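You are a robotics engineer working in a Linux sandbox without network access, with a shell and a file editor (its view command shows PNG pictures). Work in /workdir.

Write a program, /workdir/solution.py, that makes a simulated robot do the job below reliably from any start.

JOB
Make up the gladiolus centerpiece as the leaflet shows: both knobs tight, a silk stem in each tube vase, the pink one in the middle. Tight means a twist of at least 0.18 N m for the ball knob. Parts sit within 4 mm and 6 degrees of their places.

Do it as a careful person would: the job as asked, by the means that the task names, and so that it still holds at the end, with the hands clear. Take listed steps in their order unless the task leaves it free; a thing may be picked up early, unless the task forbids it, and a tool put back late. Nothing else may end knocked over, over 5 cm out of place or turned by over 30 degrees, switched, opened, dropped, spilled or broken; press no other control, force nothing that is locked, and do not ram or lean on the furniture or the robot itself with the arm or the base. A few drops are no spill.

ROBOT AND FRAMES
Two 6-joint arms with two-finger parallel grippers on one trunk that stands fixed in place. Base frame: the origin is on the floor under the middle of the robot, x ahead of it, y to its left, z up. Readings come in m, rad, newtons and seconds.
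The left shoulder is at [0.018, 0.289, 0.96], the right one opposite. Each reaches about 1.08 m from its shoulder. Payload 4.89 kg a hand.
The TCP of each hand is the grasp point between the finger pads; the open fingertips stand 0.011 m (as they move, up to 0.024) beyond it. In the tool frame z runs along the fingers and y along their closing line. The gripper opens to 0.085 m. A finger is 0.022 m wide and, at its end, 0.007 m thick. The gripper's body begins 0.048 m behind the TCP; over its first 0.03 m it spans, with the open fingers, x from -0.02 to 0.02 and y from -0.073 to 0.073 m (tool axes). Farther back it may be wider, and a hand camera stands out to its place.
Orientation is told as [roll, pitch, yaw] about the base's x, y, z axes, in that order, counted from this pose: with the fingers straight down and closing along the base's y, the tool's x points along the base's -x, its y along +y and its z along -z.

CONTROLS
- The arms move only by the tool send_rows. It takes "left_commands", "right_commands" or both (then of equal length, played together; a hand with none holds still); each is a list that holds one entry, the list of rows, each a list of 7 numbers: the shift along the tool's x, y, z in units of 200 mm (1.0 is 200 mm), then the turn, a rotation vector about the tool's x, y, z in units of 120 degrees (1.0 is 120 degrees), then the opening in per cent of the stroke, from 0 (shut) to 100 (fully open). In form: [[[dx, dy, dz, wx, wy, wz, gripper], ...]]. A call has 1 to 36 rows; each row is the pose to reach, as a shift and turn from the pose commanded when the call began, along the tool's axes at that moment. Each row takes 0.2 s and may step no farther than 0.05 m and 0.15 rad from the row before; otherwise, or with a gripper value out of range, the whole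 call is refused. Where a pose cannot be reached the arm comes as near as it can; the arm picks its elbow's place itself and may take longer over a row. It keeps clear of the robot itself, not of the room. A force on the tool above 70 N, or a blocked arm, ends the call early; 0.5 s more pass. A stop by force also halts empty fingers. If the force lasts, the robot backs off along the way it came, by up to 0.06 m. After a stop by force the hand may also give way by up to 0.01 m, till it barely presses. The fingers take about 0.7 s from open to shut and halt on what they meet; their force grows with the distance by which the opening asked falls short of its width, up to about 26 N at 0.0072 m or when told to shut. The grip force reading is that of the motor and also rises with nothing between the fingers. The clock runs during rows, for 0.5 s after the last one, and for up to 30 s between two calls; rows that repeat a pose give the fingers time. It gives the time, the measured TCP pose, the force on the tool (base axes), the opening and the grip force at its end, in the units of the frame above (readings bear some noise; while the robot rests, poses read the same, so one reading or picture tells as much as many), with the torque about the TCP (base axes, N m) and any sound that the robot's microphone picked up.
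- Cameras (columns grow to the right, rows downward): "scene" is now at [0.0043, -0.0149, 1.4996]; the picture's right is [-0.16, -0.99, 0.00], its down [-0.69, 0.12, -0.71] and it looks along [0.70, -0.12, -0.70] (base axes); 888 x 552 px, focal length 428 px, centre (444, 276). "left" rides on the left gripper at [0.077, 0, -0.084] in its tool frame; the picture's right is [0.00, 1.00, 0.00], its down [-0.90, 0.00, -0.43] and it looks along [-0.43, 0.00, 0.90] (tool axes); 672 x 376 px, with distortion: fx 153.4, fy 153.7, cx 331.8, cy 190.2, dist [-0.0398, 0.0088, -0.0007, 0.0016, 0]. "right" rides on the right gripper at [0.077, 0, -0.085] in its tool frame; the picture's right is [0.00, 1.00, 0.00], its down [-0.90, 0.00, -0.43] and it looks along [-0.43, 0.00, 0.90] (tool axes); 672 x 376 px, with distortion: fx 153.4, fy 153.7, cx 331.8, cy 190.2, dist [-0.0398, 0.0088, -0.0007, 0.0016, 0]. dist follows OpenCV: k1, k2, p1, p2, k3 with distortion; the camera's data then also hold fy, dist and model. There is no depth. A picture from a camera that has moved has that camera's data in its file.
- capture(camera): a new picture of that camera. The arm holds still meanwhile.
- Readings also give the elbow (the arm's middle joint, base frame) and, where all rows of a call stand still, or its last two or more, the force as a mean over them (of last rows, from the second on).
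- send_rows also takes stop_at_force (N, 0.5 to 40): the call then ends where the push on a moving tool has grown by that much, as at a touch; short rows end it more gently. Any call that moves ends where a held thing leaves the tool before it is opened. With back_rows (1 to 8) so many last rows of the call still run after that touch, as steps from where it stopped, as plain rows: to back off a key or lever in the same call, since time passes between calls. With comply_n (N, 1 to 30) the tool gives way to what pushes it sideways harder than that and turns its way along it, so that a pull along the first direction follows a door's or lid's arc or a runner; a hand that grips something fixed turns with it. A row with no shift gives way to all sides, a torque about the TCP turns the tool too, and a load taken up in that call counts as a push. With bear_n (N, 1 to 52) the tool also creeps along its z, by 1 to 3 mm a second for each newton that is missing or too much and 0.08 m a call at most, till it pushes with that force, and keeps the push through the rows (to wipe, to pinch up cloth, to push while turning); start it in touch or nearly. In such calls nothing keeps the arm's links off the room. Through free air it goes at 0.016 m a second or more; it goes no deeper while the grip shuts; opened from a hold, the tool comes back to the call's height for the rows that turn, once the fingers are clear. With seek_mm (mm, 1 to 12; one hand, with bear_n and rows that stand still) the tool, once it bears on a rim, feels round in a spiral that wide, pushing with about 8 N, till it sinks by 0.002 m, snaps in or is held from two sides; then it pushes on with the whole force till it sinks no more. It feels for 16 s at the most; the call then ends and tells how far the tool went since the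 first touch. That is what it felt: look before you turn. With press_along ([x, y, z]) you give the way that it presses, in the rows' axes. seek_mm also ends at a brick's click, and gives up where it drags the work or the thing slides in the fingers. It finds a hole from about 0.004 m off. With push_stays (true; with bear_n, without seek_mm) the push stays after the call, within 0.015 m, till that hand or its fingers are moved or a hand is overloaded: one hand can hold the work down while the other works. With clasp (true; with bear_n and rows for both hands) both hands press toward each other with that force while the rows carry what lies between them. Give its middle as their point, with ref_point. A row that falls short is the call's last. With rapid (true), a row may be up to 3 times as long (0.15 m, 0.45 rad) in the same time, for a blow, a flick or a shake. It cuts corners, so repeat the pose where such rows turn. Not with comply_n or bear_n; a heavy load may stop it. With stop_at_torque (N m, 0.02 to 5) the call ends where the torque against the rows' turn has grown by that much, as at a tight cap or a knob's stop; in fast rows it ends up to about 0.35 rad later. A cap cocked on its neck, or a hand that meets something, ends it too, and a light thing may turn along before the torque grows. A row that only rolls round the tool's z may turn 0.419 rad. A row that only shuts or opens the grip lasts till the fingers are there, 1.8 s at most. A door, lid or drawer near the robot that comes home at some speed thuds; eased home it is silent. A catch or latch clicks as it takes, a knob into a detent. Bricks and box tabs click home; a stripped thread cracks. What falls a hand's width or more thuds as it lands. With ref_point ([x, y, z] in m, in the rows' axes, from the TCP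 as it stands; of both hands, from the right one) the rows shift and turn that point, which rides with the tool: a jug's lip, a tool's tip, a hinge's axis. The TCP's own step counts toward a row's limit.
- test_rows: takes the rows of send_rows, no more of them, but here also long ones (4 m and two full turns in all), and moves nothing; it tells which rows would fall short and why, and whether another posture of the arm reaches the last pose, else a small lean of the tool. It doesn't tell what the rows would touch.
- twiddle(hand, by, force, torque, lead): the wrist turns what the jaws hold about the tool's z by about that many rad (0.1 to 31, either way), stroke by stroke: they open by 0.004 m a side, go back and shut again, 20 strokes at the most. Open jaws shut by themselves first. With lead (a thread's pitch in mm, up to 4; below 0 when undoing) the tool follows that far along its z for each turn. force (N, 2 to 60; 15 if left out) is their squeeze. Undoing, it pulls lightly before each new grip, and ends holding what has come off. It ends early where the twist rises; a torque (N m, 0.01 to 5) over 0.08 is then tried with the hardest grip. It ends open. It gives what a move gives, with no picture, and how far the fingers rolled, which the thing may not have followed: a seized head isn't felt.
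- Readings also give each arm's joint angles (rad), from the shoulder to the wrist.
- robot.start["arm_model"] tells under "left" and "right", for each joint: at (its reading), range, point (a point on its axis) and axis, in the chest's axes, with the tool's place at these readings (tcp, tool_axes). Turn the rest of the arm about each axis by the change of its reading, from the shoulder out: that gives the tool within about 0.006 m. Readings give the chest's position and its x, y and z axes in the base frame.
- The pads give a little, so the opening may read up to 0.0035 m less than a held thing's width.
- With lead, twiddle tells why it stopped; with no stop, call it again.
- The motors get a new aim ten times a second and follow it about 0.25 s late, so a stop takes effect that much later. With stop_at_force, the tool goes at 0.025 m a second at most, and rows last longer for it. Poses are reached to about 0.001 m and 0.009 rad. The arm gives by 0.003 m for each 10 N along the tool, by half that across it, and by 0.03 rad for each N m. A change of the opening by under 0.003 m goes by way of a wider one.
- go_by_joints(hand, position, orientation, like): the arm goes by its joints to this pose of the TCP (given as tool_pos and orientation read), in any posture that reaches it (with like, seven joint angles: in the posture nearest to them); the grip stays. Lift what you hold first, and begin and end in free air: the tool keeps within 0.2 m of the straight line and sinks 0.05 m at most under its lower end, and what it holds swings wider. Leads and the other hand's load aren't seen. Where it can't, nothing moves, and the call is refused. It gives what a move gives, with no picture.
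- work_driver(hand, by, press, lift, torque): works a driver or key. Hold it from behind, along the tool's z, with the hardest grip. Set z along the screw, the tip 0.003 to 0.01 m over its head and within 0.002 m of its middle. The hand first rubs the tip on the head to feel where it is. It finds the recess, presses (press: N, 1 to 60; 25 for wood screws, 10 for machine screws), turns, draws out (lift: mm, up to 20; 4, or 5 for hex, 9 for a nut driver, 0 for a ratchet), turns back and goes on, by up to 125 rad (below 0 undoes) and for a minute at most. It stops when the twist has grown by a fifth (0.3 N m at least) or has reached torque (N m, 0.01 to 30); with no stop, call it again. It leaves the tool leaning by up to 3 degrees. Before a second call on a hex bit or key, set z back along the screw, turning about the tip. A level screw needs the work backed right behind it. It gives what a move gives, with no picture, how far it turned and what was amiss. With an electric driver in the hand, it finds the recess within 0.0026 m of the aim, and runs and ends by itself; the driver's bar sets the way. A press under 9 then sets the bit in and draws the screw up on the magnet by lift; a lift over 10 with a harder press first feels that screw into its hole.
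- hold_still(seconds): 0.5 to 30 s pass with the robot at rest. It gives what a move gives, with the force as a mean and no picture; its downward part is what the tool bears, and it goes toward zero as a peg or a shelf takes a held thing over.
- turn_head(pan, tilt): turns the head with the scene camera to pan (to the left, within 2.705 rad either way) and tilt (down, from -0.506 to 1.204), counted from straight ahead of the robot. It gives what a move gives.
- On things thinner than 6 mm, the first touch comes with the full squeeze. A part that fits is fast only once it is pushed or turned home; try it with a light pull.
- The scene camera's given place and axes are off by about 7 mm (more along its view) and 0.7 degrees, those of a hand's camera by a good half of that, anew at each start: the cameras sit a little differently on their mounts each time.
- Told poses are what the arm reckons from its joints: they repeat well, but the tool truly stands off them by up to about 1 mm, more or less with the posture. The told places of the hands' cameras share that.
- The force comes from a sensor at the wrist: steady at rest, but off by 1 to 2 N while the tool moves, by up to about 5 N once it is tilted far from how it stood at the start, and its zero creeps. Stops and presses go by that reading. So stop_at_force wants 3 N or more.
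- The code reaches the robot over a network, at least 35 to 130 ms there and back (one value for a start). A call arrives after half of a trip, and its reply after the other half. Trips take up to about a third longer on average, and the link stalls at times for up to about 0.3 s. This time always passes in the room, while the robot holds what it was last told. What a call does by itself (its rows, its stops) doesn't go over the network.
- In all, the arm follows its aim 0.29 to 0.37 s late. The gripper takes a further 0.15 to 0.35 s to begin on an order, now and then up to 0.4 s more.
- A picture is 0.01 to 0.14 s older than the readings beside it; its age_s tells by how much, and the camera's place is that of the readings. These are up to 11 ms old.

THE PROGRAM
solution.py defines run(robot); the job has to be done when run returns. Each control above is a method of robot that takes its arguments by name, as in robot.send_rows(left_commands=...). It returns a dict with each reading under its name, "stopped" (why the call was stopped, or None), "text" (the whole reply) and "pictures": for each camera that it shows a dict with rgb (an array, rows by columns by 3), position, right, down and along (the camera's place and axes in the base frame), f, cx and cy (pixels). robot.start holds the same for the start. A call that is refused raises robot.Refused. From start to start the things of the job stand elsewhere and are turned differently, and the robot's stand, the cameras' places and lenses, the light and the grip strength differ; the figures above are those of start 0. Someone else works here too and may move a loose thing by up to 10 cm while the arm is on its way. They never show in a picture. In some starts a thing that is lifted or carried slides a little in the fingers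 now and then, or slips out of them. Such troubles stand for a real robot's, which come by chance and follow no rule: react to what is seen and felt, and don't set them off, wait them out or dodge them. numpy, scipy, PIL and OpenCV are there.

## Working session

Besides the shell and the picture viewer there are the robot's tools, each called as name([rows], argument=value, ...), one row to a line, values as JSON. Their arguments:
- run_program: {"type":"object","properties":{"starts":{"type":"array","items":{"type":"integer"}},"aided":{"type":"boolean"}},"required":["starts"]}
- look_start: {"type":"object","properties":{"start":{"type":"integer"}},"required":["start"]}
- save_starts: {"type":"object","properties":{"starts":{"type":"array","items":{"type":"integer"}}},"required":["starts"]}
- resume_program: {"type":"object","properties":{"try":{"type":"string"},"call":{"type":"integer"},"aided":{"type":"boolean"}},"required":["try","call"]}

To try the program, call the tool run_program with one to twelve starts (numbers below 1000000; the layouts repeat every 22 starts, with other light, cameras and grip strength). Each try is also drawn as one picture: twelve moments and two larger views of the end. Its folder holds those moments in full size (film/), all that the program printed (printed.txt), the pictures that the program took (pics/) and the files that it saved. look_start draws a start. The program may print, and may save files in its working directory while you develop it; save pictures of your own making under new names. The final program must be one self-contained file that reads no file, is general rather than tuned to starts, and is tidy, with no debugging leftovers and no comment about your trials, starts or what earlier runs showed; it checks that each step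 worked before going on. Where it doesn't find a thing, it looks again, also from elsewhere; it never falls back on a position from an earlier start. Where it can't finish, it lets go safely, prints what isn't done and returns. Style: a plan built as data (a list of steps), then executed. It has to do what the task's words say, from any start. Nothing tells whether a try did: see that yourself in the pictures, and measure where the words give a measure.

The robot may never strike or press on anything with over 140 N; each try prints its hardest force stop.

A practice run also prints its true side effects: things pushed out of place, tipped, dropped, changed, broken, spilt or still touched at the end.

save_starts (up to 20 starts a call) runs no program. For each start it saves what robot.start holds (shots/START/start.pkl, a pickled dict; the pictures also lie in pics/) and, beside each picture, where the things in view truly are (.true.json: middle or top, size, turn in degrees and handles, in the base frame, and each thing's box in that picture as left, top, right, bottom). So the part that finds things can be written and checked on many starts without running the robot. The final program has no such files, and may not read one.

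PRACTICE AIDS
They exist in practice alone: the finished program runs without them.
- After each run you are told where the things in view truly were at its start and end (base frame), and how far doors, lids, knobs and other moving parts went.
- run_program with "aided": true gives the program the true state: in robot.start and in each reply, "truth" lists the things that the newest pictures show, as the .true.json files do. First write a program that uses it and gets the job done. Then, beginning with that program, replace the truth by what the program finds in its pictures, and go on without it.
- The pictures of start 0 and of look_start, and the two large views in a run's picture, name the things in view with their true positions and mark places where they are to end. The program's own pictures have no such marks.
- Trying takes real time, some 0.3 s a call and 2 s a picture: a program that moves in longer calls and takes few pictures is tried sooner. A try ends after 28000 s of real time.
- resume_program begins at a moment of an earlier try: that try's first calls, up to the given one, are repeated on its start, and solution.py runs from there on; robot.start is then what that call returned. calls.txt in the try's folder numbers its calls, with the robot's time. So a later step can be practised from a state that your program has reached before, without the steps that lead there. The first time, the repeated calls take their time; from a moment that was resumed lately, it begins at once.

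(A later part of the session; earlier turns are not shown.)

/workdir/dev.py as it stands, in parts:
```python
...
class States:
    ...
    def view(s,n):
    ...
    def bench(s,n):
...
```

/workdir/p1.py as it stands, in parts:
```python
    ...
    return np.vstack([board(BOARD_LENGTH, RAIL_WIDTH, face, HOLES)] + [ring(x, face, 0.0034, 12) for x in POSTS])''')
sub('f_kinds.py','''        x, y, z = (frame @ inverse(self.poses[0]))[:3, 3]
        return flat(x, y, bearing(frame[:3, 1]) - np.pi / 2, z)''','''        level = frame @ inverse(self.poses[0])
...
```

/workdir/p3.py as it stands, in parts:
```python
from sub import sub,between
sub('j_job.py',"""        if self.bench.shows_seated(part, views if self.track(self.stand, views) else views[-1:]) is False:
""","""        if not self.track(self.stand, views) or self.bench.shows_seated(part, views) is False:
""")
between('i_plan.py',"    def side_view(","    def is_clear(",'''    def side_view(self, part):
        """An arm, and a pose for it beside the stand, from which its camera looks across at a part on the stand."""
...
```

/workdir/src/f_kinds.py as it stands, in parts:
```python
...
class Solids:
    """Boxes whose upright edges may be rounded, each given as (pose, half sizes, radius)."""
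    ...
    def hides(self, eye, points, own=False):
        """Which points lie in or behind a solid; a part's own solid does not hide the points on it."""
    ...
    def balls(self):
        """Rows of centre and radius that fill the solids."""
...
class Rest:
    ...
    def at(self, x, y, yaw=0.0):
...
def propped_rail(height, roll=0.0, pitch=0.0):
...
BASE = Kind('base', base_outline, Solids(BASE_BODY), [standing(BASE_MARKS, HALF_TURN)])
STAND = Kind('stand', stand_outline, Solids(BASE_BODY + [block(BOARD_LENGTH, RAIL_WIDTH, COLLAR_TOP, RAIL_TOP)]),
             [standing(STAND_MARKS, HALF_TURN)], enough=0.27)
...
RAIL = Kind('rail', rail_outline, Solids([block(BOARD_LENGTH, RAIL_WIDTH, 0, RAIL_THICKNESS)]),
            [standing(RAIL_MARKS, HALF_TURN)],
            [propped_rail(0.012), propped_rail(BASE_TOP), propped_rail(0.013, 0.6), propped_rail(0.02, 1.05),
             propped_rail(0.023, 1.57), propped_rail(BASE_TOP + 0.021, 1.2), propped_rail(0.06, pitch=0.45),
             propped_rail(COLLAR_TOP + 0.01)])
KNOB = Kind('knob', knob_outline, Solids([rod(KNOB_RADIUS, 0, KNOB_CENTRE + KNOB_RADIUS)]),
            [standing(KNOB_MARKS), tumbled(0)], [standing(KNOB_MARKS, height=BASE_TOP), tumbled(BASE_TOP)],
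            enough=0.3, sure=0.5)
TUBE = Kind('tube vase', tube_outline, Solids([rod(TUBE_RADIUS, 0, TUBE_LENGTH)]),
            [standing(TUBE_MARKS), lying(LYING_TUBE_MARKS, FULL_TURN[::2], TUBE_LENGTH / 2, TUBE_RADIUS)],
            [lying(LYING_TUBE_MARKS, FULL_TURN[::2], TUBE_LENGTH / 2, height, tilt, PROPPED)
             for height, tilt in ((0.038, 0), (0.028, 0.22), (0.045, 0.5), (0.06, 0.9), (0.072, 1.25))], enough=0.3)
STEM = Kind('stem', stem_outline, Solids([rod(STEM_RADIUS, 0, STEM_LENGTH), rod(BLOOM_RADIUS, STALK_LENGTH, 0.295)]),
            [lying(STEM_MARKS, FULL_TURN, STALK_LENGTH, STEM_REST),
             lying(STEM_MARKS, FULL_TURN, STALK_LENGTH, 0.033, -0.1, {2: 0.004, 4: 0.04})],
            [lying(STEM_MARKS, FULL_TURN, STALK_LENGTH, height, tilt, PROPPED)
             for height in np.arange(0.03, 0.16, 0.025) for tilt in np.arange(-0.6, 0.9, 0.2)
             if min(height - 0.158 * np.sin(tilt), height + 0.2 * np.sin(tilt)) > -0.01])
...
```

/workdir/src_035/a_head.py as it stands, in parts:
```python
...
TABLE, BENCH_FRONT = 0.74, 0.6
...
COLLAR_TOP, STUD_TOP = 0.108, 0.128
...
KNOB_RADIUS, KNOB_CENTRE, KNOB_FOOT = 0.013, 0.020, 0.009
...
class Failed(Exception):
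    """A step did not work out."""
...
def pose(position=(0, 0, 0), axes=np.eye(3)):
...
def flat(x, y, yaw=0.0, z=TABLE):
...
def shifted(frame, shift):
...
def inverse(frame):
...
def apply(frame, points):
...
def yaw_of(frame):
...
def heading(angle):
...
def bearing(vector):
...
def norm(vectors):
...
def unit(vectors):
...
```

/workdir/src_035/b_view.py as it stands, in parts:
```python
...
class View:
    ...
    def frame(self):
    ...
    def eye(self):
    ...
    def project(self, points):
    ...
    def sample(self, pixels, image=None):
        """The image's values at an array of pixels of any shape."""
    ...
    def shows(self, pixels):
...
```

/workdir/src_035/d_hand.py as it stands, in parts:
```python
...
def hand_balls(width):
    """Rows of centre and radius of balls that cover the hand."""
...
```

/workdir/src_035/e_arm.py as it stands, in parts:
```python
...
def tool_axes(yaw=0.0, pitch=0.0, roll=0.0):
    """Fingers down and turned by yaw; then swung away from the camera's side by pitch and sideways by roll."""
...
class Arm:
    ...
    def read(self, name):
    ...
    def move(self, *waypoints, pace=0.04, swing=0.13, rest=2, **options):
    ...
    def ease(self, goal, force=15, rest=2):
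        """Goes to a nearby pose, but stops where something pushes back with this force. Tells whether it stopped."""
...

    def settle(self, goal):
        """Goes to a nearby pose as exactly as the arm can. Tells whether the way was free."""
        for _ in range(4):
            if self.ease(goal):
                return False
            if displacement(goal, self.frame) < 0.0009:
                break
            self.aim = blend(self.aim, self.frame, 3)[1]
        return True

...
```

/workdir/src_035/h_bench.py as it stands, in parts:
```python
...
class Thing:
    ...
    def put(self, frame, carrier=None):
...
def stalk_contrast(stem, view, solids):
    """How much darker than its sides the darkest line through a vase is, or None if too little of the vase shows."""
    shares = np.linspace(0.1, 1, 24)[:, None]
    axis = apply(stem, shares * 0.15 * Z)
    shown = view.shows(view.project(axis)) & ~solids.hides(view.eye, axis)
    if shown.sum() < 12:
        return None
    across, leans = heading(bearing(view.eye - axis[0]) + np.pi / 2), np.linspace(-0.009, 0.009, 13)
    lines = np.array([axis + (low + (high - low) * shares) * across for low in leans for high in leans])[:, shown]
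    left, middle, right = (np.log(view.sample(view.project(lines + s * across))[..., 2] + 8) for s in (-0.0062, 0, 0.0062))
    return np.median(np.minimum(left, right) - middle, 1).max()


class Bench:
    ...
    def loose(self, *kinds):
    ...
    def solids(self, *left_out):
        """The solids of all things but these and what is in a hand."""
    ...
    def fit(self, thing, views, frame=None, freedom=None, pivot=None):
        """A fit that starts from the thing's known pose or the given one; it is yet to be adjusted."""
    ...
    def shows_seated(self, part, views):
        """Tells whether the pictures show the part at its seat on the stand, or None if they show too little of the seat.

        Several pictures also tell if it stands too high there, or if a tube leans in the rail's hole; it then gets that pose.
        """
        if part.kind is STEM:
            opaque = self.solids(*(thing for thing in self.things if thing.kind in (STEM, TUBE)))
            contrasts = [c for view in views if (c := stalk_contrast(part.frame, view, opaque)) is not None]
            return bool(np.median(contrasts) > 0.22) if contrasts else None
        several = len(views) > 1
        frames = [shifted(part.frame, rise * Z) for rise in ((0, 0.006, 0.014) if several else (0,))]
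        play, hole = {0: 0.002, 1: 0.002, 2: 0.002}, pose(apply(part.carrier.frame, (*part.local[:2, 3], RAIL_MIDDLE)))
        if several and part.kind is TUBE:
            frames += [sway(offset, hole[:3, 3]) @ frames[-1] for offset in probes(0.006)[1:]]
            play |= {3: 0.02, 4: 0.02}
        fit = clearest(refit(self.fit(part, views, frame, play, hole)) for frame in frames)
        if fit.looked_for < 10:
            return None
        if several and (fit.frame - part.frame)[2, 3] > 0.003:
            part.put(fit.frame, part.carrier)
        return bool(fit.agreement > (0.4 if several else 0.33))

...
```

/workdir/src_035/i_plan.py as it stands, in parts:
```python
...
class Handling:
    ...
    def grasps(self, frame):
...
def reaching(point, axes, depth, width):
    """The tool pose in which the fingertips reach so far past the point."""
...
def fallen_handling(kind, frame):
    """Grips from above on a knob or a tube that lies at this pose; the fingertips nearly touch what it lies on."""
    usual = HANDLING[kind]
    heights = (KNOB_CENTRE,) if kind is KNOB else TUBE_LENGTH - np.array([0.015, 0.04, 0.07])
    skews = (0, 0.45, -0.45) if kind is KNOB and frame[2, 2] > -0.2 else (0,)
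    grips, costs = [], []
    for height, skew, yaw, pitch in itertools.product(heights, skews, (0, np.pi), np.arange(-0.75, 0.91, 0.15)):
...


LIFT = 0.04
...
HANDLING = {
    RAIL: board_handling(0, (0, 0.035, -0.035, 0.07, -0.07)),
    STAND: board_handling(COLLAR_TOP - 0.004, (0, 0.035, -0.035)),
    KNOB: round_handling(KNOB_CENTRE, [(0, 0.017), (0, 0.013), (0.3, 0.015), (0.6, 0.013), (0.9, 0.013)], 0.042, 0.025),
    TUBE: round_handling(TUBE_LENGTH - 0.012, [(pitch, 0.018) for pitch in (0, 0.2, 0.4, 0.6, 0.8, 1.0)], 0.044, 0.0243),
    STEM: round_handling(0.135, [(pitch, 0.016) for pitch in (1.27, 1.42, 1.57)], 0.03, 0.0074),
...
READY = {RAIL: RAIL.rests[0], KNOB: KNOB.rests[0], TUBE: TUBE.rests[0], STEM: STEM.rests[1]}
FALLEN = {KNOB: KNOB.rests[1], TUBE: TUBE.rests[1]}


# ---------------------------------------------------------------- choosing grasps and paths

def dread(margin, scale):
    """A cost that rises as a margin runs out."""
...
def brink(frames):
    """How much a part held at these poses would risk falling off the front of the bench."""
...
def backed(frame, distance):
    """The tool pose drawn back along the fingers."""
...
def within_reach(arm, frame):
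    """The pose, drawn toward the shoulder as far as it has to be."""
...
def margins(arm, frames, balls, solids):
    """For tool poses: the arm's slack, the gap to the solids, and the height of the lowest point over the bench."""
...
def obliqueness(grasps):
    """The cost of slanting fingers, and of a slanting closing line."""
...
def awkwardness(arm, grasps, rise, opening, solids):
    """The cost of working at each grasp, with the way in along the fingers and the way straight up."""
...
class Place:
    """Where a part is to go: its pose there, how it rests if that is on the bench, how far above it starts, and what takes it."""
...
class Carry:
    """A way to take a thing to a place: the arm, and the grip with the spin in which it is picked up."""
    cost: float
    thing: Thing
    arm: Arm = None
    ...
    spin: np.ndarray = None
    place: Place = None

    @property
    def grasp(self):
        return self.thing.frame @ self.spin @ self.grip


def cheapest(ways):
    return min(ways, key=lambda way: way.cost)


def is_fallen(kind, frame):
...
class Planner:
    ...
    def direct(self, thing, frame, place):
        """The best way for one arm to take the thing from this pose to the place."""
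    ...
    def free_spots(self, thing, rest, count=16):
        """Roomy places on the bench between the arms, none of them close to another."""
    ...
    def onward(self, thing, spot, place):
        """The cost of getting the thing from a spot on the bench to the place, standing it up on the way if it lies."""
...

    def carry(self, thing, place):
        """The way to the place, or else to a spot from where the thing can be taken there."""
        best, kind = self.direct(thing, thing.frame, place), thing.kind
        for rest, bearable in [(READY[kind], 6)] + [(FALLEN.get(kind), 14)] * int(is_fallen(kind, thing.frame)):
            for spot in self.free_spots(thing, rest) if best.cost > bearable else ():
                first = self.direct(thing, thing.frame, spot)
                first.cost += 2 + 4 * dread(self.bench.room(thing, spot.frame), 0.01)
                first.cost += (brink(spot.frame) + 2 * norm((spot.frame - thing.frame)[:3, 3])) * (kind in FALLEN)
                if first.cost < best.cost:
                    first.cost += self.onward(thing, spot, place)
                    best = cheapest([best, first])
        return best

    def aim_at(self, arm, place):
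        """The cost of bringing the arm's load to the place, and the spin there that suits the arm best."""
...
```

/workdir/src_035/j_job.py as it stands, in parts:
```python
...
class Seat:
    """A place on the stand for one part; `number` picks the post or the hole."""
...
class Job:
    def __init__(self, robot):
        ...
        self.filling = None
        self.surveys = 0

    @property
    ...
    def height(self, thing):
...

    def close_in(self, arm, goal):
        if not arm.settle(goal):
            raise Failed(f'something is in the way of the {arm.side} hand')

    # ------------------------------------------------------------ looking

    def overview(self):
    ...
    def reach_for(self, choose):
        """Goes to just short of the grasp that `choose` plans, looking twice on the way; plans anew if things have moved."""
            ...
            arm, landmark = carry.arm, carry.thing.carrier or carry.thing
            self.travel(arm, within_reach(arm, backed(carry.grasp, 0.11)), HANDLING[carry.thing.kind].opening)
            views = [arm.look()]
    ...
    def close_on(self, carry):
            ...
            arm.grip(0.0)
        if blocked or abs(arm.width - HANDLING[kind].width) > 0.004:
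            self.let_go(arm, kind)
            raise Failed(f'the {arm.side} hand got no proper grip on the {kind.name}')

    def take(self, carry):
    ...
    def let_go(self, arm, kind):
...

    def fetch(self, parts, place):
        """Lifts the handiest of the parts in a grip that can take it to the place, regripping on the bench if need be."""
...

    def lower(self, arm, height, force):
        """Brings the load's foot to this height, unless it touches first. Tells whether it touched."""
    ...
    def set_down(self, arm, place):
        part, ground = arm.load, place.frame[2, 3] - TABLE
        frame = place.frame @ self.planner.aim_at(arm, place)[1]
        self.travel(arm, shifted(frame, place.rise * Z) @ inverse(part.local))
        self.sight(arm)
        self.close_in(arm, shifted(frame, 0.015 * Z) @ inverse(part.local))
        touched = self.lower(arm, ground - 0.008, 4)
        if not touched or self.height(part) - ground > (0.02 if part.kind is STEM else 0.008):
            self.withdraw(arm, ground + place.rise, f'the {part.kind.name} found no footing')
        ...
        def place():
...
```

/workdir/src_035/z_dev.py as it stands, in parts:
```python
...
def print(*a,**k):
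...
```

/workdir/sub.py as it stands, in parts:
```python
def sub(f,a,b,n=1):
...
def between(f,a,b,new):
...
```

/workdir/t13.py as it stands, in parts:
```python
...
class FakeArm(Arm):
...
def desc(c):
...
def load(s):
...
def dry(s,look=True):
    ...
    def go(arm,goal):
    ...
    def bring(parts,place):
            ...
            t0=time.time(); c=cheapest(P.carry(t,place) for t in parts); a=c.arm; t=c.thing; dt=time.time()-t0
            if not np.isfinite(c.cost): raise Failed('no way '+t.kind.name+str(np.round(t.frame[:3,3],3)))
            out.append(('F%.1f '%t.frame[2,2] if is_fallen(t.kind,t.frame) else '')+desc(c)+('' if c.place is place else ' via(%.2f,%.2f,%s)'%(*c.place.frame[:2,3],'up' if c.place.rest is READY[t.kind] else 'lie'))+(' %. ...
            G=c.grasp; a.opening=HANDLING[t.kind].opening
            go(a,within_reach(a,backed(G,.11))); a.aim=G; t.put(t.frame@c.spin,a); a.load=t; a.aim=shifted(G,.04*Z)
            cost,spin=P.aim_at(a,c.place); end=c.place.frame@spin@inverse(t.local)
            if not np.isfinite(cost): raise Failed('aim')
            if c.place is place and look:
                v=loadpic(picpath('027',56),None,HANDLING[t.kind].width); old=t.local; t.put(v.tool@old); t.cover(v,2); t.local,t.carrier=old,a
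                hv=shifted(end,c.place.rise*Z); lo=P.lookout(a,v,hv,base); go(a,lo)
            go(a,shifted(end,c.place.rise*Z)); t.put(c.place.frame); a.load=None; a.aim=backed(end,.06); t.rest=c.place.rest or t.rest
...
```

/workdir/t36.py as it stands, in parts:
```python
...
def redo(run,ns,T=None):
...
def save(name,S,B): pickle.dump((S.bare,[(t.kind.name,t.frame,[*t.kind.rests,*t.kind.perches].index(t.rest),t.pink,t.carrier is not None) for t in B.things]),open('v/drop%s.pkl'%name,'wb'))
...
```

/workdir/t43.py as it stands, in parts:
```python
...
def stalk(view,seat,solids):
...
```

View /workdir/v/sheet.png

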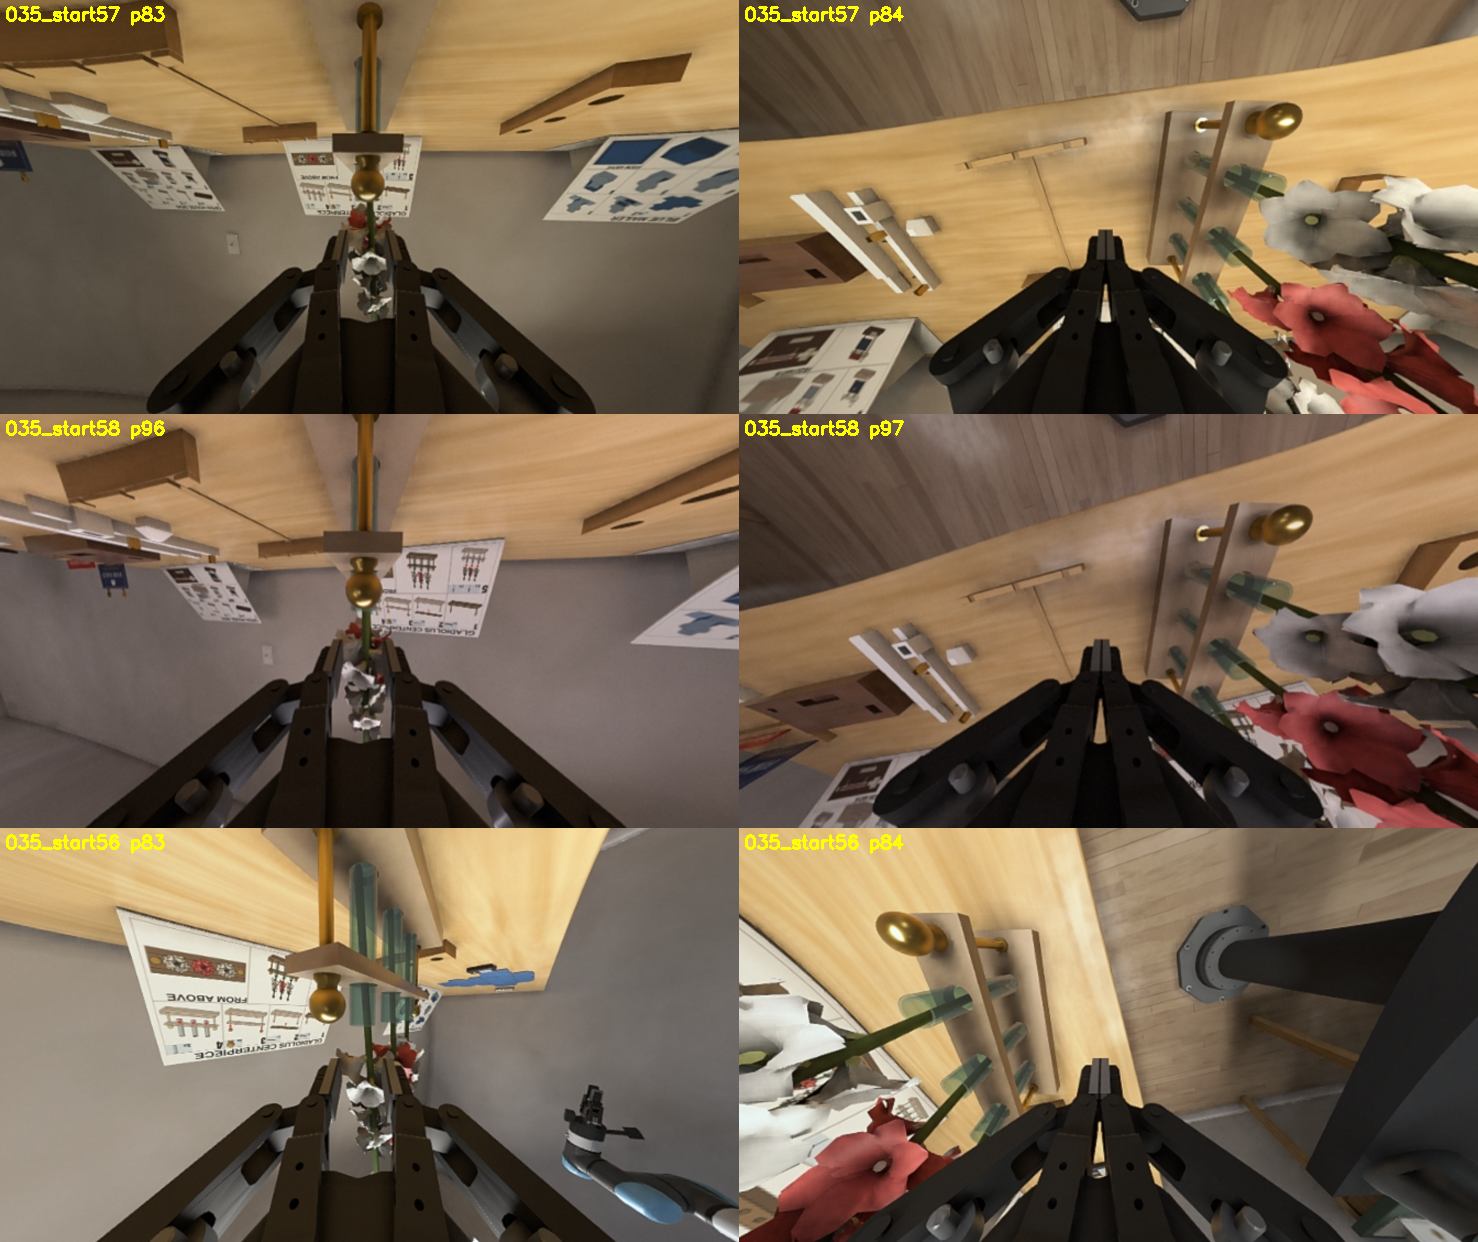

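```bash
cd /workdir; cat > t81.py <<'EOF'
exec(open('dev.py').read())
import sys
def prof(stem,view,solids):
    shares = np.linspace(0.1, 1, 24)[:, None]
    axis = apply(stem, shares * 0.15 * Z)
    shown = view.shows(view.project(axis)) & ~solids.hides(view.eye, axis)
    if shown.sum() < 6: return None
    across, leans = heading(bearing(view.eye - axis[0]) + np.pi / 2), np.linspace(-0.009, 0.009, 13)
    lines = np.array([axis + (low + (high - low) * shares) * across for low in leans for high in leans])
    left, middle, right = (np.log(view.sample(view.project(lines + s * across)) + 8) for s in (-0.0062, 0, 0.0062))
    return (np.minimum(left, right) - middle).astype(np.float16),shown
D=[]
for d in sorted(glob.glob('runs/035_start*')):
    S=States(d[5:]); 
    for n in range(1,len(S.S)+1):
        B=S.bench(n); on=[t for t in B.things if t.where=='stand']
        if not any(t.kind is TUBE for t in on) or any(t.where in('left','right') and t.kind is STEM for t in B.things): continue
        v=S.view(n); st=B.loose(STAND)[0]; opaque=B.solids(*(t for t in B.things if t.kind in(STEM,TUBE)))
        for k in (0,1,2):
            f=st.frame@Seat(STEM,k).local
            if not any(t.kind is TUBE and norm((t.frame-f)[:2,3])<.02 for t in on): continue
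            pos=any(t.kind is STEM and norm((t.frame-f)[:2,3])<.02 for t in on); r=prof(f,v,opaque)
            if r: D.append((d[9:],n,k,pos,v.cam,norm(v.eye-f[:3,3]),v.eye[2]-TABLE,abs(unit((v.eye-f[:3,3])*(1,1,0))@st.frame[:3,0]),*r))
pickle.dump(D,open('v/stalk.pkl','wb')); print(len(D))
EOF
python3 t81.py; cat > t82.py <<'EOF'
import pickle,numpy as np
D=pickle.load(open('v/stalk.pkl','rb'))
def q(x): return np.round(np.percentile(x,[0,2,10,50,90,98,100]),2) if len(x) else None
def stats(name,fn,sel):
    P=[];N=[]
    for e in D:
        if sel(e):
            v=fn(e[8].astype(float),e[9])
            if v is not None: (P if e[3] else N).append(v)
    print('%-14s'%name,'pos',len(P),q(P),'neg',len(N),q(N))
up=np.arange(24)>=16
for nm,sel in (('side',lambda e:e[4]!='scene' and e[5]<.42 and e[6]>.25),('low',lambda e:e[4]!='scene' and e[6]<=.25),('far',lambda e:e[4]!='scene' and e[5]>=.42),('scene',lambda e:e[4]=='scene')):
    print(nm)
    for ch,cn in ((2,'b'),(1,'g')):
        stats('median '+cn,lambda c,s:np.median(c[:,s,ch],1).max() if s.sum()>=12 else None,sel)
        stats('mean '+cn,lambda c,s:np.clip(c[:,s,ch],-.1,.7).mean(1).max() if s.sum()>=12 else None,sel)
        stats('upper '+cn,lambda c,s:np.median(c[:,s&up,ch],1).max() if (s&up).sum()>=6 else None,sel)
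EOF
python3 t82.py
```

```text
612
side
median b       pos 74 [0.15 0.16 0.18 0.23 0.33 0.36 0.37] neg 125 [0.   0.01 0.02 0.04 0.09 0.13 0.14]
mean b         pos 74 [0.23 0.26 0.28 0.31 0.36 0.37 0.38] neg 125 [-0.01  0.    0.02  0.04  0.08  0.11  0.12]
upper b        pos 67 [0.23 0.25 0.38 0.68 0.84 0.91 0.94] neg 212 [-0.01  0.    0.02  0.06  0.11  0.14  0.17]
median g       pos 74 [0.14 0.15 0.17 0.23 0.31 0.35 0.4 ] neg 125 [0.01 0.01 0.02 0.05 0.08 0.12 0.14]
mean g         pos 74 [0.23 0.24 0.26 0.3  0.35 0.37 0.4 ] neg 125 [0.01 0.01 0.03 0.05 0.08 0.11 0.12]
upper g        pos 67 [0.21 0.25 0.34 0.52 0.68 0.78 0.79] neg 212 [-0.01  0.01  0.02  0.07  0.12  0.15  0.17]
low
median b       pos 60 [0.2  0.22 0.28 0.41 0.57 0.62 0.62] neg 72 [-0.05  0.    0.02  0.07  0.13  0.14  0.18]
mean b         pos 60 [0.25 0.26 0.28 0.41 0.55 0.58 0.59] neg 72 [-0.02 -0.    0.02  0.06  0.11  0.12  0.15]
upper b        pos 54 [0.23 0.24 0.33 0.55 0.76 0.79 0.79] neg 80 [-0.08 -0.04  0.02  0.09  0.15  0.17  0.17]
median g       pos 60 [0.2  0.22 0.27 0.42 0.55 0.61 0.62] neg 72 [0.01 0.01 0.03 0.08 0.13 0.15 0.18]
mean g         pos 60 [0.24 0.24 0.29 0.41 0.53 0.56 0.58] neg 72 [0.   0.01 0.03 0.07 0.1  0.13 0.16]
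upper g        pos 54 [0.19 0.23 0.3  0.51 0.69 0.71 0.72] neg 80 [-0.08  0.    0.03  0.09  0.15  0.16  0.18]
far
median b       pos 13 [0.14 0.16 0.25 0.33 0.39 0.41 0.41] neg 12 [0.01 0.02 0.06 0.09 0.15 0.19 0.2 ]
mean b         pos 13 [0.09 0.12 0.24 0.36 0.4  0.42 0.43] neg 12 [-0.    0.01  0.05  0.08  0.12  0.17  0.18]
upper b        pos 11 [-0.01  0.05  0.27  0.4   0.5   0.57  0.58] neg 9 [0.01 0.01 0.04 0.05 0.09 0.1  0.1 ]
median g       pos 13 [0.12 0.15 0.23 0.34 0.39 0.44 0.46] neg 12 [0.04 0.04 0.04 0.08 0.14 0.16 0.17]
mean g         pos 13 [0.07 0.11 0.24 0.34 0.4  0.44 0.45] neg 12 [0.02 0.02 0.05 0.09 0.12 0.16 0.17]
upper g        pos 11 [0.   0.07 0.33 0.42 0.54 0.57 0.58] neg 9 [0.03 0.03 0.03 0.06 0.11 0.12 0.12]
scene
median b       pos 24 [0.27 0.29 0.31 0.34 0.42 0.48 0.48] neg 3 [0.08 0.08 0.08 0.1  0.12 0.12 0.12]
mean b         pos 24 [0.31 0.31 0.33 0.37 0.46 0.48 0.48] neg 3 [0.06 0.06 0.06 0.07 0.08 0.08 0.08]
upper b        pos 42 [-0.09 -0.05 -0.02  0.46  0.78  0.91  0.93] neg 3 [0.11 0.11 0.11 0.11 0.12 0.12 0.12]
median g       pos 24 [0.22 0.23 0.26 0.29 0.36 0.43 0.43] neg 3 [0.07 0.07 0.07 0.08 0.1  0.1  0.1 ]
mean g         pos 24 [0.26 0.26 0.27 0.33 0.41 0.44 0.45] neg 3 [0.05 0.05 0.05 0.06 0.07 0.07 0.07]
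upper g        pos 42 [-0.08 -0.05 -0.01  0.32  0.63  0.73  0.84] neg 3 [0.1 0.1 0.1 0.1 0.1 0.1 0.1]
```

```bash
cd /workdir; cat > p2.py <<'EOF'
from sub import *
sub('h_bench.py','return np.median(np.minimum(left, right) - middle, 1).max()','return np.clip(np.minimum(left, right) - middle, -0.1, 0.7).mean(1).max()')
sub('h_bench.py','np.median(contrasts) > 0.22','np.median(contrasts) > 0.19')
sub('h_bench.py','return bool(fit.agreement > (0.4 if several else 0.33))','return bool(fit.agreement > (0.37 if several else 0.33))')
sub('f_kinds.py','''             propped_rail(COLLAR_TOP + 0.01)])''','''             propped_rail(COLLAR_TOP + 0.01)], enough=0.27)''')
sub('i_plan.py','''    """A way to take a thing to a place: the arm, and the grip with the spin in which it is picked up."""''',
'''    """A way to take a thing to a place: the arm, and the grip with the spin in which it is picked up or dragged."""''')
sub('i_plan.py','''    place: Place = None

    @property
    def grasp(self):
        return self.thing.frame @ self.spin @ self.grip
''','''    place: Place = None
    is_drag: bool = False

    @property
    def grasp(self):
        return self.thing.frame @ self.spin @ self.grip

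    @property
    def opening(self):
        return 0.0 if self.is_drag else HANDLING[self.thing.kind].opening
''')
sub('i_plan.py','''    def aim_at(self, arm, place):''','''    def drag(self, thing):
        """The way to draw a fallen thing sideways toward the open, with the shut fingertips pressed on its top."""
        kind, solids = thing.kind, self.bench.solids(thing)
        centres = apply(thing.frame, kind.body.balls[:, :3])
        lengthwise = bearing(thing.frame[:3, 0 if kind is RAIL else 2])
        skews = np.arange(-1.5, 1.6, 0.4) if kind is KNOB else np.array([-0.4, 0, 0.4])
        ways = [Carry(np.inf, thing)]
        for arm, skew, side in itertools.product(self.arms, skews, (-np.pi / 2, np.pi / 2)):
            toward = lengthwise + side + skew
            stroke = DRAGS[kind] * heading(toward)
            tips = centres + kind.body.balls[:, 3:] * Z - 0.006 * heading(toward)
            presses = np.array([[reaching(tip, tool_axes(toward + half, pitch), 0, 0) for tip in tips]
                                for half in (0, np.pi) for pitch in np.arange(-0.6, 0.91, 0.3)])
            room = self.bench.room(thing, np.array([shifted(thing.frame, share * stroke) for share in (0, 0.5, 1)]))
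            costs = sum(awkwardness(arm, pose(shift) @ presses, LIFT, 0, solids) for shift in (0 * Z, stroke))
            costs += obliqueness(presses) + abs(skew) + 30 * norm(centres - thing.middle) - 150 * (tips - thing.middle)[:, 2]
            if room[1] > room[0] - 0.003 or room[1] > 0.01:
                grip = inverse(thing.frame) @ presses.reshape(-1, 4, 4)[costs.argmin()]
                cost = 40 + costs.min() + 10 * dread(room[2] - min(room[0], 0), 0.03)
                ways.append(Carry(cost, thing, arm, grip, pose(), Place(shifted(thing.frame, stroke)), is_drag=True))
        return cheapest(ways)

    def aim_at(self, arm, place):''')
sub('i_plan.py','''FALLEN = {KNOB: KNOB.rests[1], TUBE: TUBE.rests[1]}
''','''FALLEN = {KNOB: KNOB.rests[1], TUBE: TUBE.rests[1]}
# How far the fingertips draw a part that cannot be grasped as it lies; a round one rolls half that far.
DRAGS = {RAIL: 0.05, KNOB: 0.025, TUBE: 0.028}
''')
sub('j_job.py','''within_reach(arm, backed(carry.grasp, 0.11)), HANDLING[carry.thing.kind].opening)''','''within_reach(arm, backed(carry.grasp, 0.11)), carry.opening)''')
sub('j_job.py','''    def close_in(self, arm, goal):
        if not arm.settle(goal):
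            raise Failed(f'something is in the way of the {arm.side} hand')
''','''    def close_in(self, arm, goal):
        start = arm.aim
        if not arm.settle(goal, 6):
            arm.ease(start)
            raise Failed(f'something is in the way of the {arm.side} hand')
''')
sub('e_arm.py','''    def settle(self, goal):''','''    def settle(self, goal, force=15):''')
sub('e_arm.py','''            if self.ease(goal):
                return False''','''            if self.ease(goal, force):
                return False''')
sub('j_job.py','''        if blocked or abs(arm.width - HANDLING[kind].width) > 0.004:
            self.let_go(arm, kind)
''','''        if blocked or abs(arm.width - HANDLING[kind].width) > 0.004:
            self.fumbles += 1
            self.let_go(arm, kind)
''')
sub('j_job.py','''        self.surveys = 0
''','''        self.surveys = self.fumbles = 0
''')
between('j_job.py','    def fetch(self, parts, place):','    def lower(self, arm','''    def drag(self, carry):
        arm, start = carry.arm, carry.arm.aim
        stroke = (carry.place.frame - carry.thing.frame)[:3, 3]
        if arm.ease(backed(carry.grasp, -0.008), 3):
            arm.move(shifted(arm.aim, stroke), pace=0.0015, bear_n=5, press_along=(-arm.aim[2, :3]).tolist())
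            arm.aim = arm.frame
        arm.ease(within_reach(arm, shifted(start, stroke)))

    def fetch(self, parts, place):
        """Lifts the handiest of the parts in a grip that can take it to the place, regripping on the bench if need be.

        A part that has fallen where the fingers do not get round it is first dragged toward the open.
        """
        def choose():
            carry = cheapest(self.planner.carry(part, place) for part in parts)
            carry.cost += 50 * (self.fumbles > 2)
            fallen = [part for part in parts if part.kind is RAIL or is_fallen(part.kind, part.frame)]
            return cheapest([carry] + [self.planner.drag(part) for part in fallen if carry.cost > 40])

        for _ in range(6):
            carry = self.reach_for(choose)
            if carry.is_drag:
                self.fumbles = 0
                self.drag(carry)
                raise Failed(f'the {carry.thing.kind.name} had to be dragged clear first')
            arm, self.fumbles = self.take(carry), 0
            arm.ease(shifted(arm.aim, LIFT * Z))
            if carry.place is place:
                return arm
            self.set_down(arm, carry.place)
        raise Failed(f'the {parts[0].kind.name} could not be got into the right grip')

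''')
sub('j_job.py','''        part, ground = arm.load, place.frame[2, 3] - TABLE
''','''        """The last stretch goes by feel, as the part may hang lower in the fingers than it seems to."""
        part, ground = arm.load, place.frame[2, 3] - TABLE
''')
sub('j_job.py','''shifted(frame, 0.015 * Z) @ inverse(part.local))''','''shifted(frame, 0.035 * Z) @ inverse(part.local))''')
sub('j_job.py','''self.height(part) - ground > (0.02 if part.kind is STEM else 0.008):''','''self.height(part) - ground > 0.026:''')
EOF
python3 p2.py; ./mk.sh; sed -n 60,80p t13.py; python3 - <<'EOF'
exec(open('/workdir/t36.py').read().split("if __name__=='__main__':\n  for s")[0])
S,V,B=redo('035_start67',range(26,35)); save('67',S,B)
EOF
ls v/*.pkl
```

```text
2115 solution.py
        out.append('S')
        for n in free(STEM):
            u=[u for u in B.things if u.kind is TUBE and abs(u.local[0,3]-HOLES[n])<.02][0]
            t=bring(B.loose(STEM),Place(base.frame@shifted(Seat(STEM,n).local,.017*Z),rise=.152,into=u)); t.put(t.frame,base); side(t)
    except Failed as e: out.append('FAILED '+str(e))
    return out
if __name__=='__main__':
    for s in sys.argv[1:]:
        t0=time.time(); o=dry(s); print(s,' | '.join(o),round(time.time()-t0),flush=True)
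start67 base 0.79 |rail 0.41r3 |tube 0.85 |tube 0.76 0.64 0.69 |stem 0.85 0.77 0.79P |knob 0.78 0.67 22s
v/bench0.pkl
v/bench1.pkl
v/bench10.pkl
v/bench11.pkl
v/bench12.pkl
v/bench13.pkl
v/bench14.pkl
v/bench15.pkl
v/bench16.pkl
v/bench17.pkl
v/bench18.pkl
v/bench19.pkl
v/bench2.pkl
v/bench20.pkl
v/bench21.pkl
v/bench3.pkl
v/bench4.pkl
v/bench5.pkl
v/bench6.pkl
v/bench7.pkl
v/bench8.pkl
v/bench9.pkl
v/drop12_21.pkl
v/drop12_50.pkl
v/drop13.pkl
v/drop14.pkl
v/drop15.pkl
v/drop16.pkl
v/drop17.pkl
v/drop18.pkl
v/drop19.pkl
v/drop21.pkl
v/drop67.pkl
v/drop7_57.pkl
v/h1.pkl
v/h2.pkl
v/stalk.pkl
```

```bash
cd /workdir; python3 - <<'EOF'
s=open('t13.py').read()
s=s.replace("""            if not np.isfinite(c.cost): raise Failed('no way '""","""            if not np.isfinite(c.cost):
                t0=time.time(); c=cheapest(P.drag(t) for t in parts); a=c.arm; t=c.thing
                if np.isfinite(c.cost):
                    d=(c.place.frame-t.frame)[:3,3]; out.append('DRAG '+desc(c)+' at %s by %s room %.3f %.0fs'%(np.round(apply(inverse(t.frame),apply(c.grasp,.024*Z)),3),np.round(d,3),B.room(t,t.frame),time.time()-t0))
                    a.opening=0; go(a,within_reach(a,backed(c.grasp,.11)))
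                    if t.kind is RAIL: t.put(flat(*(t.frame[:3,3]+d)[:2],yaw_of(t.frame)))
                    else: t.put(shifted(t.frame,d/2))
                    continue
            if not np.isfinite(c.cost): raise Failed('no way '""")
open('t13.py','w').write(s)
EOF
python3 t13.py d67 d17 d19 2>&1 | cut -c1-900
```

```text
d67 r c8.9 p0.58 x-0.002 r-0.05 | K | r c2.2 p0.00 | sv r(-0.13 0.19) | turn r c1.6 p0.00 | r c5.9 p0.60 via(0.78,0.03,up) | r c2.1 p0.00 | sv r(-0.13 0.19) | turn r c1.4 p0.00 | T | r c1.4 p0.20 | sv r(-0.13 0.19) | l c1.8 p0.40 | sv r(-0.13 0.19) | r c2.2 p0.60 | sv r(-0.13 0.19) | S | r c2.2 p0.30 | sv r(-0.13 0.19) | r c1.2 p0.30 | sv r(-0.13 0.19) | r c0.7 p0.30 | sv r(-0.13 0.19) 6
d17 K | l c2.7 p0.00 | sv l(-0.13 0.19) | turn l c1.4 p0.00 | DRAG l c43.0 p0.00 at [-0.006 -0.002  0.   ] by [0.024 0.006 0.   ] room 0.003 0s | DRAG l c41.6 p0.00 at [-0.006 -0.002  0.   ] by [0.024 0.006 0.   ] room 0.015 0s | DRAG l c40.6 p0.00 at [-0.007 -0.003  0.001] by [0.02  0.015 0.   ] room 0.027 0s | DRAG l c40.0 p0.00 at [-0.007 -0.003  0.001] by [0.02  0.015 0.   ] room 0.037 0s | DRAG l c40.0 p0.00 at [-0.011 -0.004  0.004] by [0.003 0.025 0.   ] room 0.047 0s | FAILED loop 4
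d19 r c0.7 p0.00 x0.000 r0.00 | K | l c2.3 p0.00 | sv l(-0.13 0.19) | turn r c1.6 p0.00 | F0.2 l c7.1 p0.60 via(0.74,0.10,up) | r c2.3 p0.00 | sv r(-0.13 0.19) | turn r c1.4 p0.00 | T | r c1.6 p0.20 | sv r(-0.13 0.19) | l c1.8 p0.40 | sv r(-0.13 0.19) | FAILED no way tube vase[ 0.911 -0.171  0.776] 7
```

```bash
cd /workdir; cat > t83.py <<'EOF'
exec(open('t13.py').read().split("if __name__")[0])
for s in ('d67','d17','d19'):
    B=load(s); print(s)
    for t in B.things:
        if t.kind is not STEM: print('  ',t.kind.name,np.round(t.frame[:3,3],3),np.round(t.frame[:3,2],2),round(yaw_of(t.frame),2),t.carrier is not None)
B=load('d67'); arms=FakeArm('right'),FakeArm('left'); P=Planner(arms,B); t=B.loose(RAIL)[0]; base=B.loose(BASE)[0]
c=P.carry(t,Place(base.frame@pose(COLLAR_TOP*Z),rise=.044)); print(c.cost,np.round(c.grip,3),margins(c.arm,c.grasp[None],hand_balls(.06),B.solids(t)))
EOF
python3 t83.py
```

```text
d67
   base [ 0.76  -0.174  0.74 ] [0. 0. 1.] 0.78 False
   leaflet [ 1.041 -0.158  0.74 ] [0. 0. 1.] 0.0 False
   rail [ 0.802 -0.218  0.753] [ 0.4  -0.41  0.82] 0.78 False
   tube holder [0.86  0.145 0.74 ] [ 0. -0.  1.] -0.0 False
   tube vase [0.976 0.003 0.74 ] [0. 0. 1.] 0.0 False
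   tube vase [0.674 0.214 0.74 ] [0. 0. 1.] 0.0 False
   tube vase [0.827 0.229 0.74 ] [0. 0. 1.] 0.0 False
   knob [0.768 0.213 0.74 ] [0. 0. 1.] 0.0 False
   knob [0.703 0.108 0.74 ] [0. 0. 1.] 0.0 False
d17
   stand [ 0.734 -0.041  0.74 ] [0. 0. 1.] 1.62 False
   leaflet [ 1.048 -0.203  0.74 ] [0. 0. 1.] -0.01 False
   tube holder [0.86  0.245 0.74 ] [0. 0. 1.] 0.0 False
   tube vase [0.781 0.382 0.74 ] [0. 0. 1.] 0.0 False
   tube vase [0.917 0.023 0.74 ] [0. 0. 1.] 0.0 False
   tube vase [0.663 0.223 0.74 ] [0. 0. 1.] 0.0 False
   knob [0.716 0.272 0.74 ] [0. 0. 1.] 0.0 False
   knob [0.606 0.387 0.767] [ 0.69 -0.16 -0.7 ] 2.66 False
d19
   base [ 0.811 -0.123  0.74 ] [0. 0. 1.] 1.62 False
   leaflet [ 0.999 -0.051  0.74 ] [0. 0. 1.] 0.03 False
   rail [ 0.699 -0.112  0.74 ] [0. 0. 1.] 1.55 False
   tube holder [0.86  0.195 0.74 ] [ 0. -0.  1.] -0.0 False
   tube vase [0.895 0.103 0.74 ] [0. 0. 1.] 0.0 False
   tube vase [0.731 0.189 0.74 ] [0. 0. 1.] 0.0 False
   tube vase [ 0.911 -0.171  0.776] [-0.92  0.4   0.02] 2.73 False
   knob [0.682 0.354 0.74 ] [0. 0. 1.] 0.0 False
   knob [0.654 0.24  0.748] [-0.01 -0.97  0.24] -1.57 False
8.900690013547425 [[-0.989  0.007  0.149 -0.002]
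 [-0.     0.999 -0.05   0.001]
 [-0.149 -0.049 -0.988  0.026]
 [ 0.     0.     0.     1.   ]] (array([0.09510285]), array([0.01188958]), array([-0.0007774]))
```

```bash
cd /workdir; python3 - <<'EOF'
from sub import *
sub('i_plan.py','TUBE_LENGTH - np.array([0.015, 0.04, 0.07])','TUBE_LENGTH - np.array([0.015, 0.04, 0.07, 0.125])')
sub('j_job.py','(self.fumbles > 2)','(self.fumbles > 1)')
EOF
cat > t84.py <<'EOF'
exec(open('t13.py').read().split("if __name__")[0])
B=load('d17'); arms=FakeArm('right'),FakeArm('left'); P=Planner(arms,B); t=B.loose(KNOB)[1]; base=B.loose(STAND)[0]; place=Place(base.frame@Seat(KNOB,0).local,rise=.034)
for x,y in ((.606,.387),(.7,.15),(.8,.12)):
    t.put(shifted(t.frame,(x-t.frame[0,3],y-t.frame[1,3],0))); h=fallen_handling(KNOB,t.frame); picks=h.grasps(t.frame)
    print(x,y,'centre z',apply(t.frame,KNOB_CENTRE*Z)[2])
    for a in arms:
        print(a.side,np.round(awkwardness(a,picks,LIFT,h.opening,B.solids(t)).ravel(),1))
    for spot in P.free_spots(t,FALLEN[KNOB])[:4]:
        c=P.direct(t,t.frame,spot); print(np.round(spot.frame[:3,3],3),np.round(spot.frame[:3,2],2),c.cost,P.onward(t,spot,place))
EOF
python3 t84.py
```

```text
0.606 0.387 centre z 0.7528571842650964
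right [inf inf inf inf inf inf inf inf inf inf inf inf inf inf inf inf inf inf
 inf inf inf inf inf inf]
left [inf 3.3 0.4 0.  0.  0.  0.  0.  0.1 0.4 inf inf inf 0.8 0.5 0.5 0.5 0.5
 0.7 2.3 inf inf inf inf]
[0.823 0.    0.749] [0.85 0.49 0.2 ] inf inf
[0.83  0.008 0.749] [0.49 0.85 0.2 ] inf 9.229027141920522
[0.82  0.01  0.749] [0.98 0.   0.2 ] inf inf
[0.84  0.005 0.749] [0.   0.98 0.2 ] inf 9.233031380680956
0.7 0.15 centre z 0.7528571842650964
right [inf inf inf inf inf inf inf inf inf inf inf inf inf inf inf inf inf inf
 inf inf inf inf inf inf]
left [inf inf inf inf inf inf inf inf inf inf inf inf inf inf inf inf inf inf
 inf inf inf inf inf inf]
[0.823 0.    0.749] [0.85 0.49 0.2 ] inf inf
[0.83  0.008 0.749] [0.49 0.85 0.2 ] inf 9.229027141920522
[0.82  0.01  0.749] [0.98 0.   0.2 ] inf inf
[0.84  0.005 0.749] [0.   0.98 0.2 ] inf 9.233031380680956
0.8 0.12 centre z 0.7528571842650964
right [inf inf inf inf inf inf 1.6 inf inf inf inf inf inf inf inf inf 2.4 inf
 inf inf inf inf inf inf]
left [inf inf inf inf 0.7 0.6 1.  inf inf inf inf inf inf inf inf inf inf inf
 inf inf inf inf inf inf]
[0.823 0.    0.749] [0.85 0.49 0.2 ] inf inf
[0.83  0.008 0.749] [0.49 0.85 0.2 ] inf 9.229027141920522
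[0.82  0.01  0.749] [0.98 0.   0.2 ] inf inf
[0.84  0.005 0.749] [0.   0.98 0.2 ] inf 9.233031380680956
```

```bash
cd /workdir; cat > t84.py <<'EOF'
exec(open('t13.py').read().split("if __name__")[0])
B=load('d17'); arms=FakeArm('right'),FakeArm('left'); P=Planner(arms,B); t=B.loose(KNOB)[1]; base=B.loose(STAND)[0]; place=Place(base.frame@Seat(KNOB,0).local,rise=.034)
h=fallen_handling(KNOB,t.frame); picks=h.grasps(t.frame); a=arms[1]; ok=np.isfinite(awkwardness(a,picks,LIFT,h.opening,B.solids(t))).ravel()
rest=FALLEN[KNOB]
for yaw in (0,1.5,3,4.5):
    f=rest.at(.78,.2,yaw)@rest.poses[0]; puts=f@HANDLING[KNOB].spins@h.grips[ok,None]
    sl,gap,ht=margins(a,puts,hand_balls(h.opening),Solids([])); print(yaw,np.round(ht.max(1)*1000,1),np.round(awkwardness(a,puts,.05,h.opening,Solids([])).min(1),1))
for spot in P.free_spots(t,FALLEN[KNOB]):
    c=P.direct(t,t.frame,spot); print(np.round(spot.frame[:3,3],3),np.round(spot.frame[:3,2],2),round(B.room(t,spot.frame),3),c.cost,P.onward(t,spot,place))
EOF
python3 t84.py
```

```text
0 [ 4.600e+00  2.900e+00  1.300e+00 -1.000e-01 -1.930e+01 -3.940e+01
 -6.920e+01 -1.100e+02 -1.496e+02 -1.496e+02 -1.100e+02 -6.920e+01
 -2.830e+01 -1.200e+00 -1.000e-01  1.300e+00] [0.  0.1 0.2 0.5 inf inf inf inf inf inf inf inf inf inf inf inf]
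1.5 [  4.6   2.9   1.3  -0.1 -19.3 -39.4 -51.3 -59.2 -72.1 -53.3 -35.7 -17.2
  -0.5  -1.2  -0.1   1.3] [0.2 0.2 0.3 0.3 inf inf inf inf inf inf inf inf 1.  inf 0.2 0.1]
3 [  4.6   2.9   1.3  -0.1 -19.3 -39.4 -51.3 -59.2 -72.1 -53.3 -35.7 -17.2
  -0.5  -1.2  -0.1   1.3] [inf inf inf inf inf inf inf inf inf inf inf inf inf inf inf inf]
4.5 [  4.6   2.9   1.3  -0.1 -19.3 -39.4 -51.3 -59.2 -72.1 -53.3 -35.7 -17.2
  -0.5  -1.2  -0.1   1.3] [0.2 0.2 0.3 0.3 inf inf inf inf inf inf inf inf 0.6 inf 0.2 0.1]
[0.823 0.    0.749] [0.85 0.49 0.2 ] 0.047 inf inf
[0.83  0.008 0.749] [0.49 0.85 0.2 ] 0.051 inf 9.229027141920522
[0.82  0.01  0.749] [0.98 0.   0.2 ] 0.047 inf inf
[0.84  0.005 0.749] [0.   0.98 0.2 ] 0.051 inf 9.233031380680956
[0.722 0.15  0.749] [-0.85  0.49  0.2 ] 0.05 inf inf
[0.823 0.02  0.749] [ 0.85 -0.49  0.2 ] 0.048 inf inf
[0.7   0.16  0.749] [0.98 0.   0.2 ] 0.053 inf 10.093654542730278
[0.74  0.16  0.749] [-0.98  0.    0.2 ] 0.053 inf inf
[0.703 0.15  0.749] [0.85 0.49 0.2 ] 0.05 inf 9.54414633396011
[0.715 0.143 0.749] [-0.49  0.85  0.2 ] 0.048 inf inf
[0.83  0.027 0.749] [ 0.49 -0.85  0.2 ] 0.05 2.549583981010755 inf
[0.71  0.143 0.749] [0.49 0.85 0.2 ] 0.048 inf 10.036766834133191
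[0.705 0.14  0.749] [0.   0.98 0.2 ] 0.047 inf inf
[0.703 0.17  0.749] [ 0.85 -0.49  0.2 ] 0.053 inf inf
[0.823 0.045 0.749] [0.85 0.49 0.2 ] 0.05 inf inf
[0.71  0.177 0.749] [ 0.49 -0.85  0.2 ] 0.053 inf inf
```

```bash
cd /workdir; python3 - <<'EOF'
from sub import *
between('i_plan.py','    def carry(self, thing, place):','    def drag(self','''    def carry(self, thing, place):
        """The way to the place, or else to a spot from where the thing can be taken there, or at least a stage further."""
        best, kind = self.direct(thing, thing.frame, place), thing.kind
        for rest, bearable in [(READY[kind], 6)] + [(FALLEN.get(kind), 14)] * int(is_fallen(kind, thing.frame)):
            for spot in self.free_spots(thing, rest) if best.cost > bearable else ():
                first = self.direct(thing, thing.frame, spot)
                first.cost += 2 + 4 * dread(self.bench.room(thing, spot.frame), 0.01)
                first.cost += (brink(spot.frame) + 2 * norm((spot.frame - thing.frame)[:3, 3])) * (kind in FALLEN)
                if first.cost < best.cost:
                    first.cost += min(self.onward(thing, spot, place), bearable + 14)
                    best = cheapest([best, first])
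        return best

''')
sub('i_plan.py','cost = 40 + costs.min()','cost = LAST_RESORT + costs.min()')
sub('i_plan.py','''DRAGS = {RAIL: 0.05, KNOB: 0.025, TUBE: 0.028}
''','''DRAGS = {RAIL: 0.05, KNOB: 0.025, TUBE: 0.028}
LAST_RESORT = 60
''')
sub('j_job.py','carry.cost += 50 * (self.fumbles > 1)','carry.cost += 2 * LAST_RESORT * (self.fumbles > 1)')
sub('j_job.py','if carry.cost > 40]','if carry.cost > LAST_RESORT]')
EOF
python3 t13.py d17 d19 d13 d14 d15 d16 d18 d21 d12_21 d12_50 d7_57 2>&1 | sed 's/ | sv [rl]([-0-9. ]*)//g' | cut -c1-600
```

```text
d17 K | l c2.7 p0.00 | turn l c1.4 p0.00 | F-0.7 l c33.4 p0.45 via(0.83,0.03,lie) | F0.2 l c17.6 p0.00 via(0.84,0.01,lie) | (gap 0.005) | F0.2 l c8.5 p0.60 via(0.65,-0.17,up) | r c2.7 p0.00 | turn r c1.4 p0.00 | T | l c1.3 p0.00 | r c2.3 p0.40 | l c1.5 p0.20 | S | r c2.1 p0.15 | r c1.3 p0.30 | r c11.7 p0.87 | (gap 0.006) | (gap 0.010) 11
d19 r c0.7 p0.00 x0.000 r0.00 | K | l c2.3 p0.00 | turn r c1.6 p0.00 | F0.2 l c7.1 p0.60 via(0.74,0.10,up) | r c2.3 p0.00 | turn r c1.4 p0.00 | T | r c1.6 p0.20 | l c1.8 p0.40 | FAILED no way tube vase[ 0.911 -0.171  0.776] 7
Traceback (most recent call last):
  File "/workdir/t13.py", line 76, in <module>
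    t0=time.time(); o=dry(s); print(s,' | '.join(o),round(time.time()-t0),flush=True)
                      ~~~^^^
  File "/workdir/t13.py", line 58, in dry
    B.things.remove(bring(B.loose(RAIL),Place(base.frame@pose(COLLAR_TOP*Z),rise=.044))); base.kind=STAND
                    ~~~~~^^^^^^^^^^^^^^^^^^^^^^^^^^^^^^^^^^^^^^^^^^^^^^^^^^^^^^^^^^^^^^
  File "/workdir/t13.py", line 31, in bring
    t0=time.time(); c=cheapest(P.carry(t,place) for t in parts); a=c.arm; t=c.thing; dt=time.time()-t0
                      ~~~~~~~~^^^^^^^^^^^^^^^^^^^^^^^^^^^^^^^^^
  File "/workdir/src/i_plan.py", line 159, in cheapest
    return min(ways, key=lambda way: way.cost)
ValueError: min() iterable argument is empty
```

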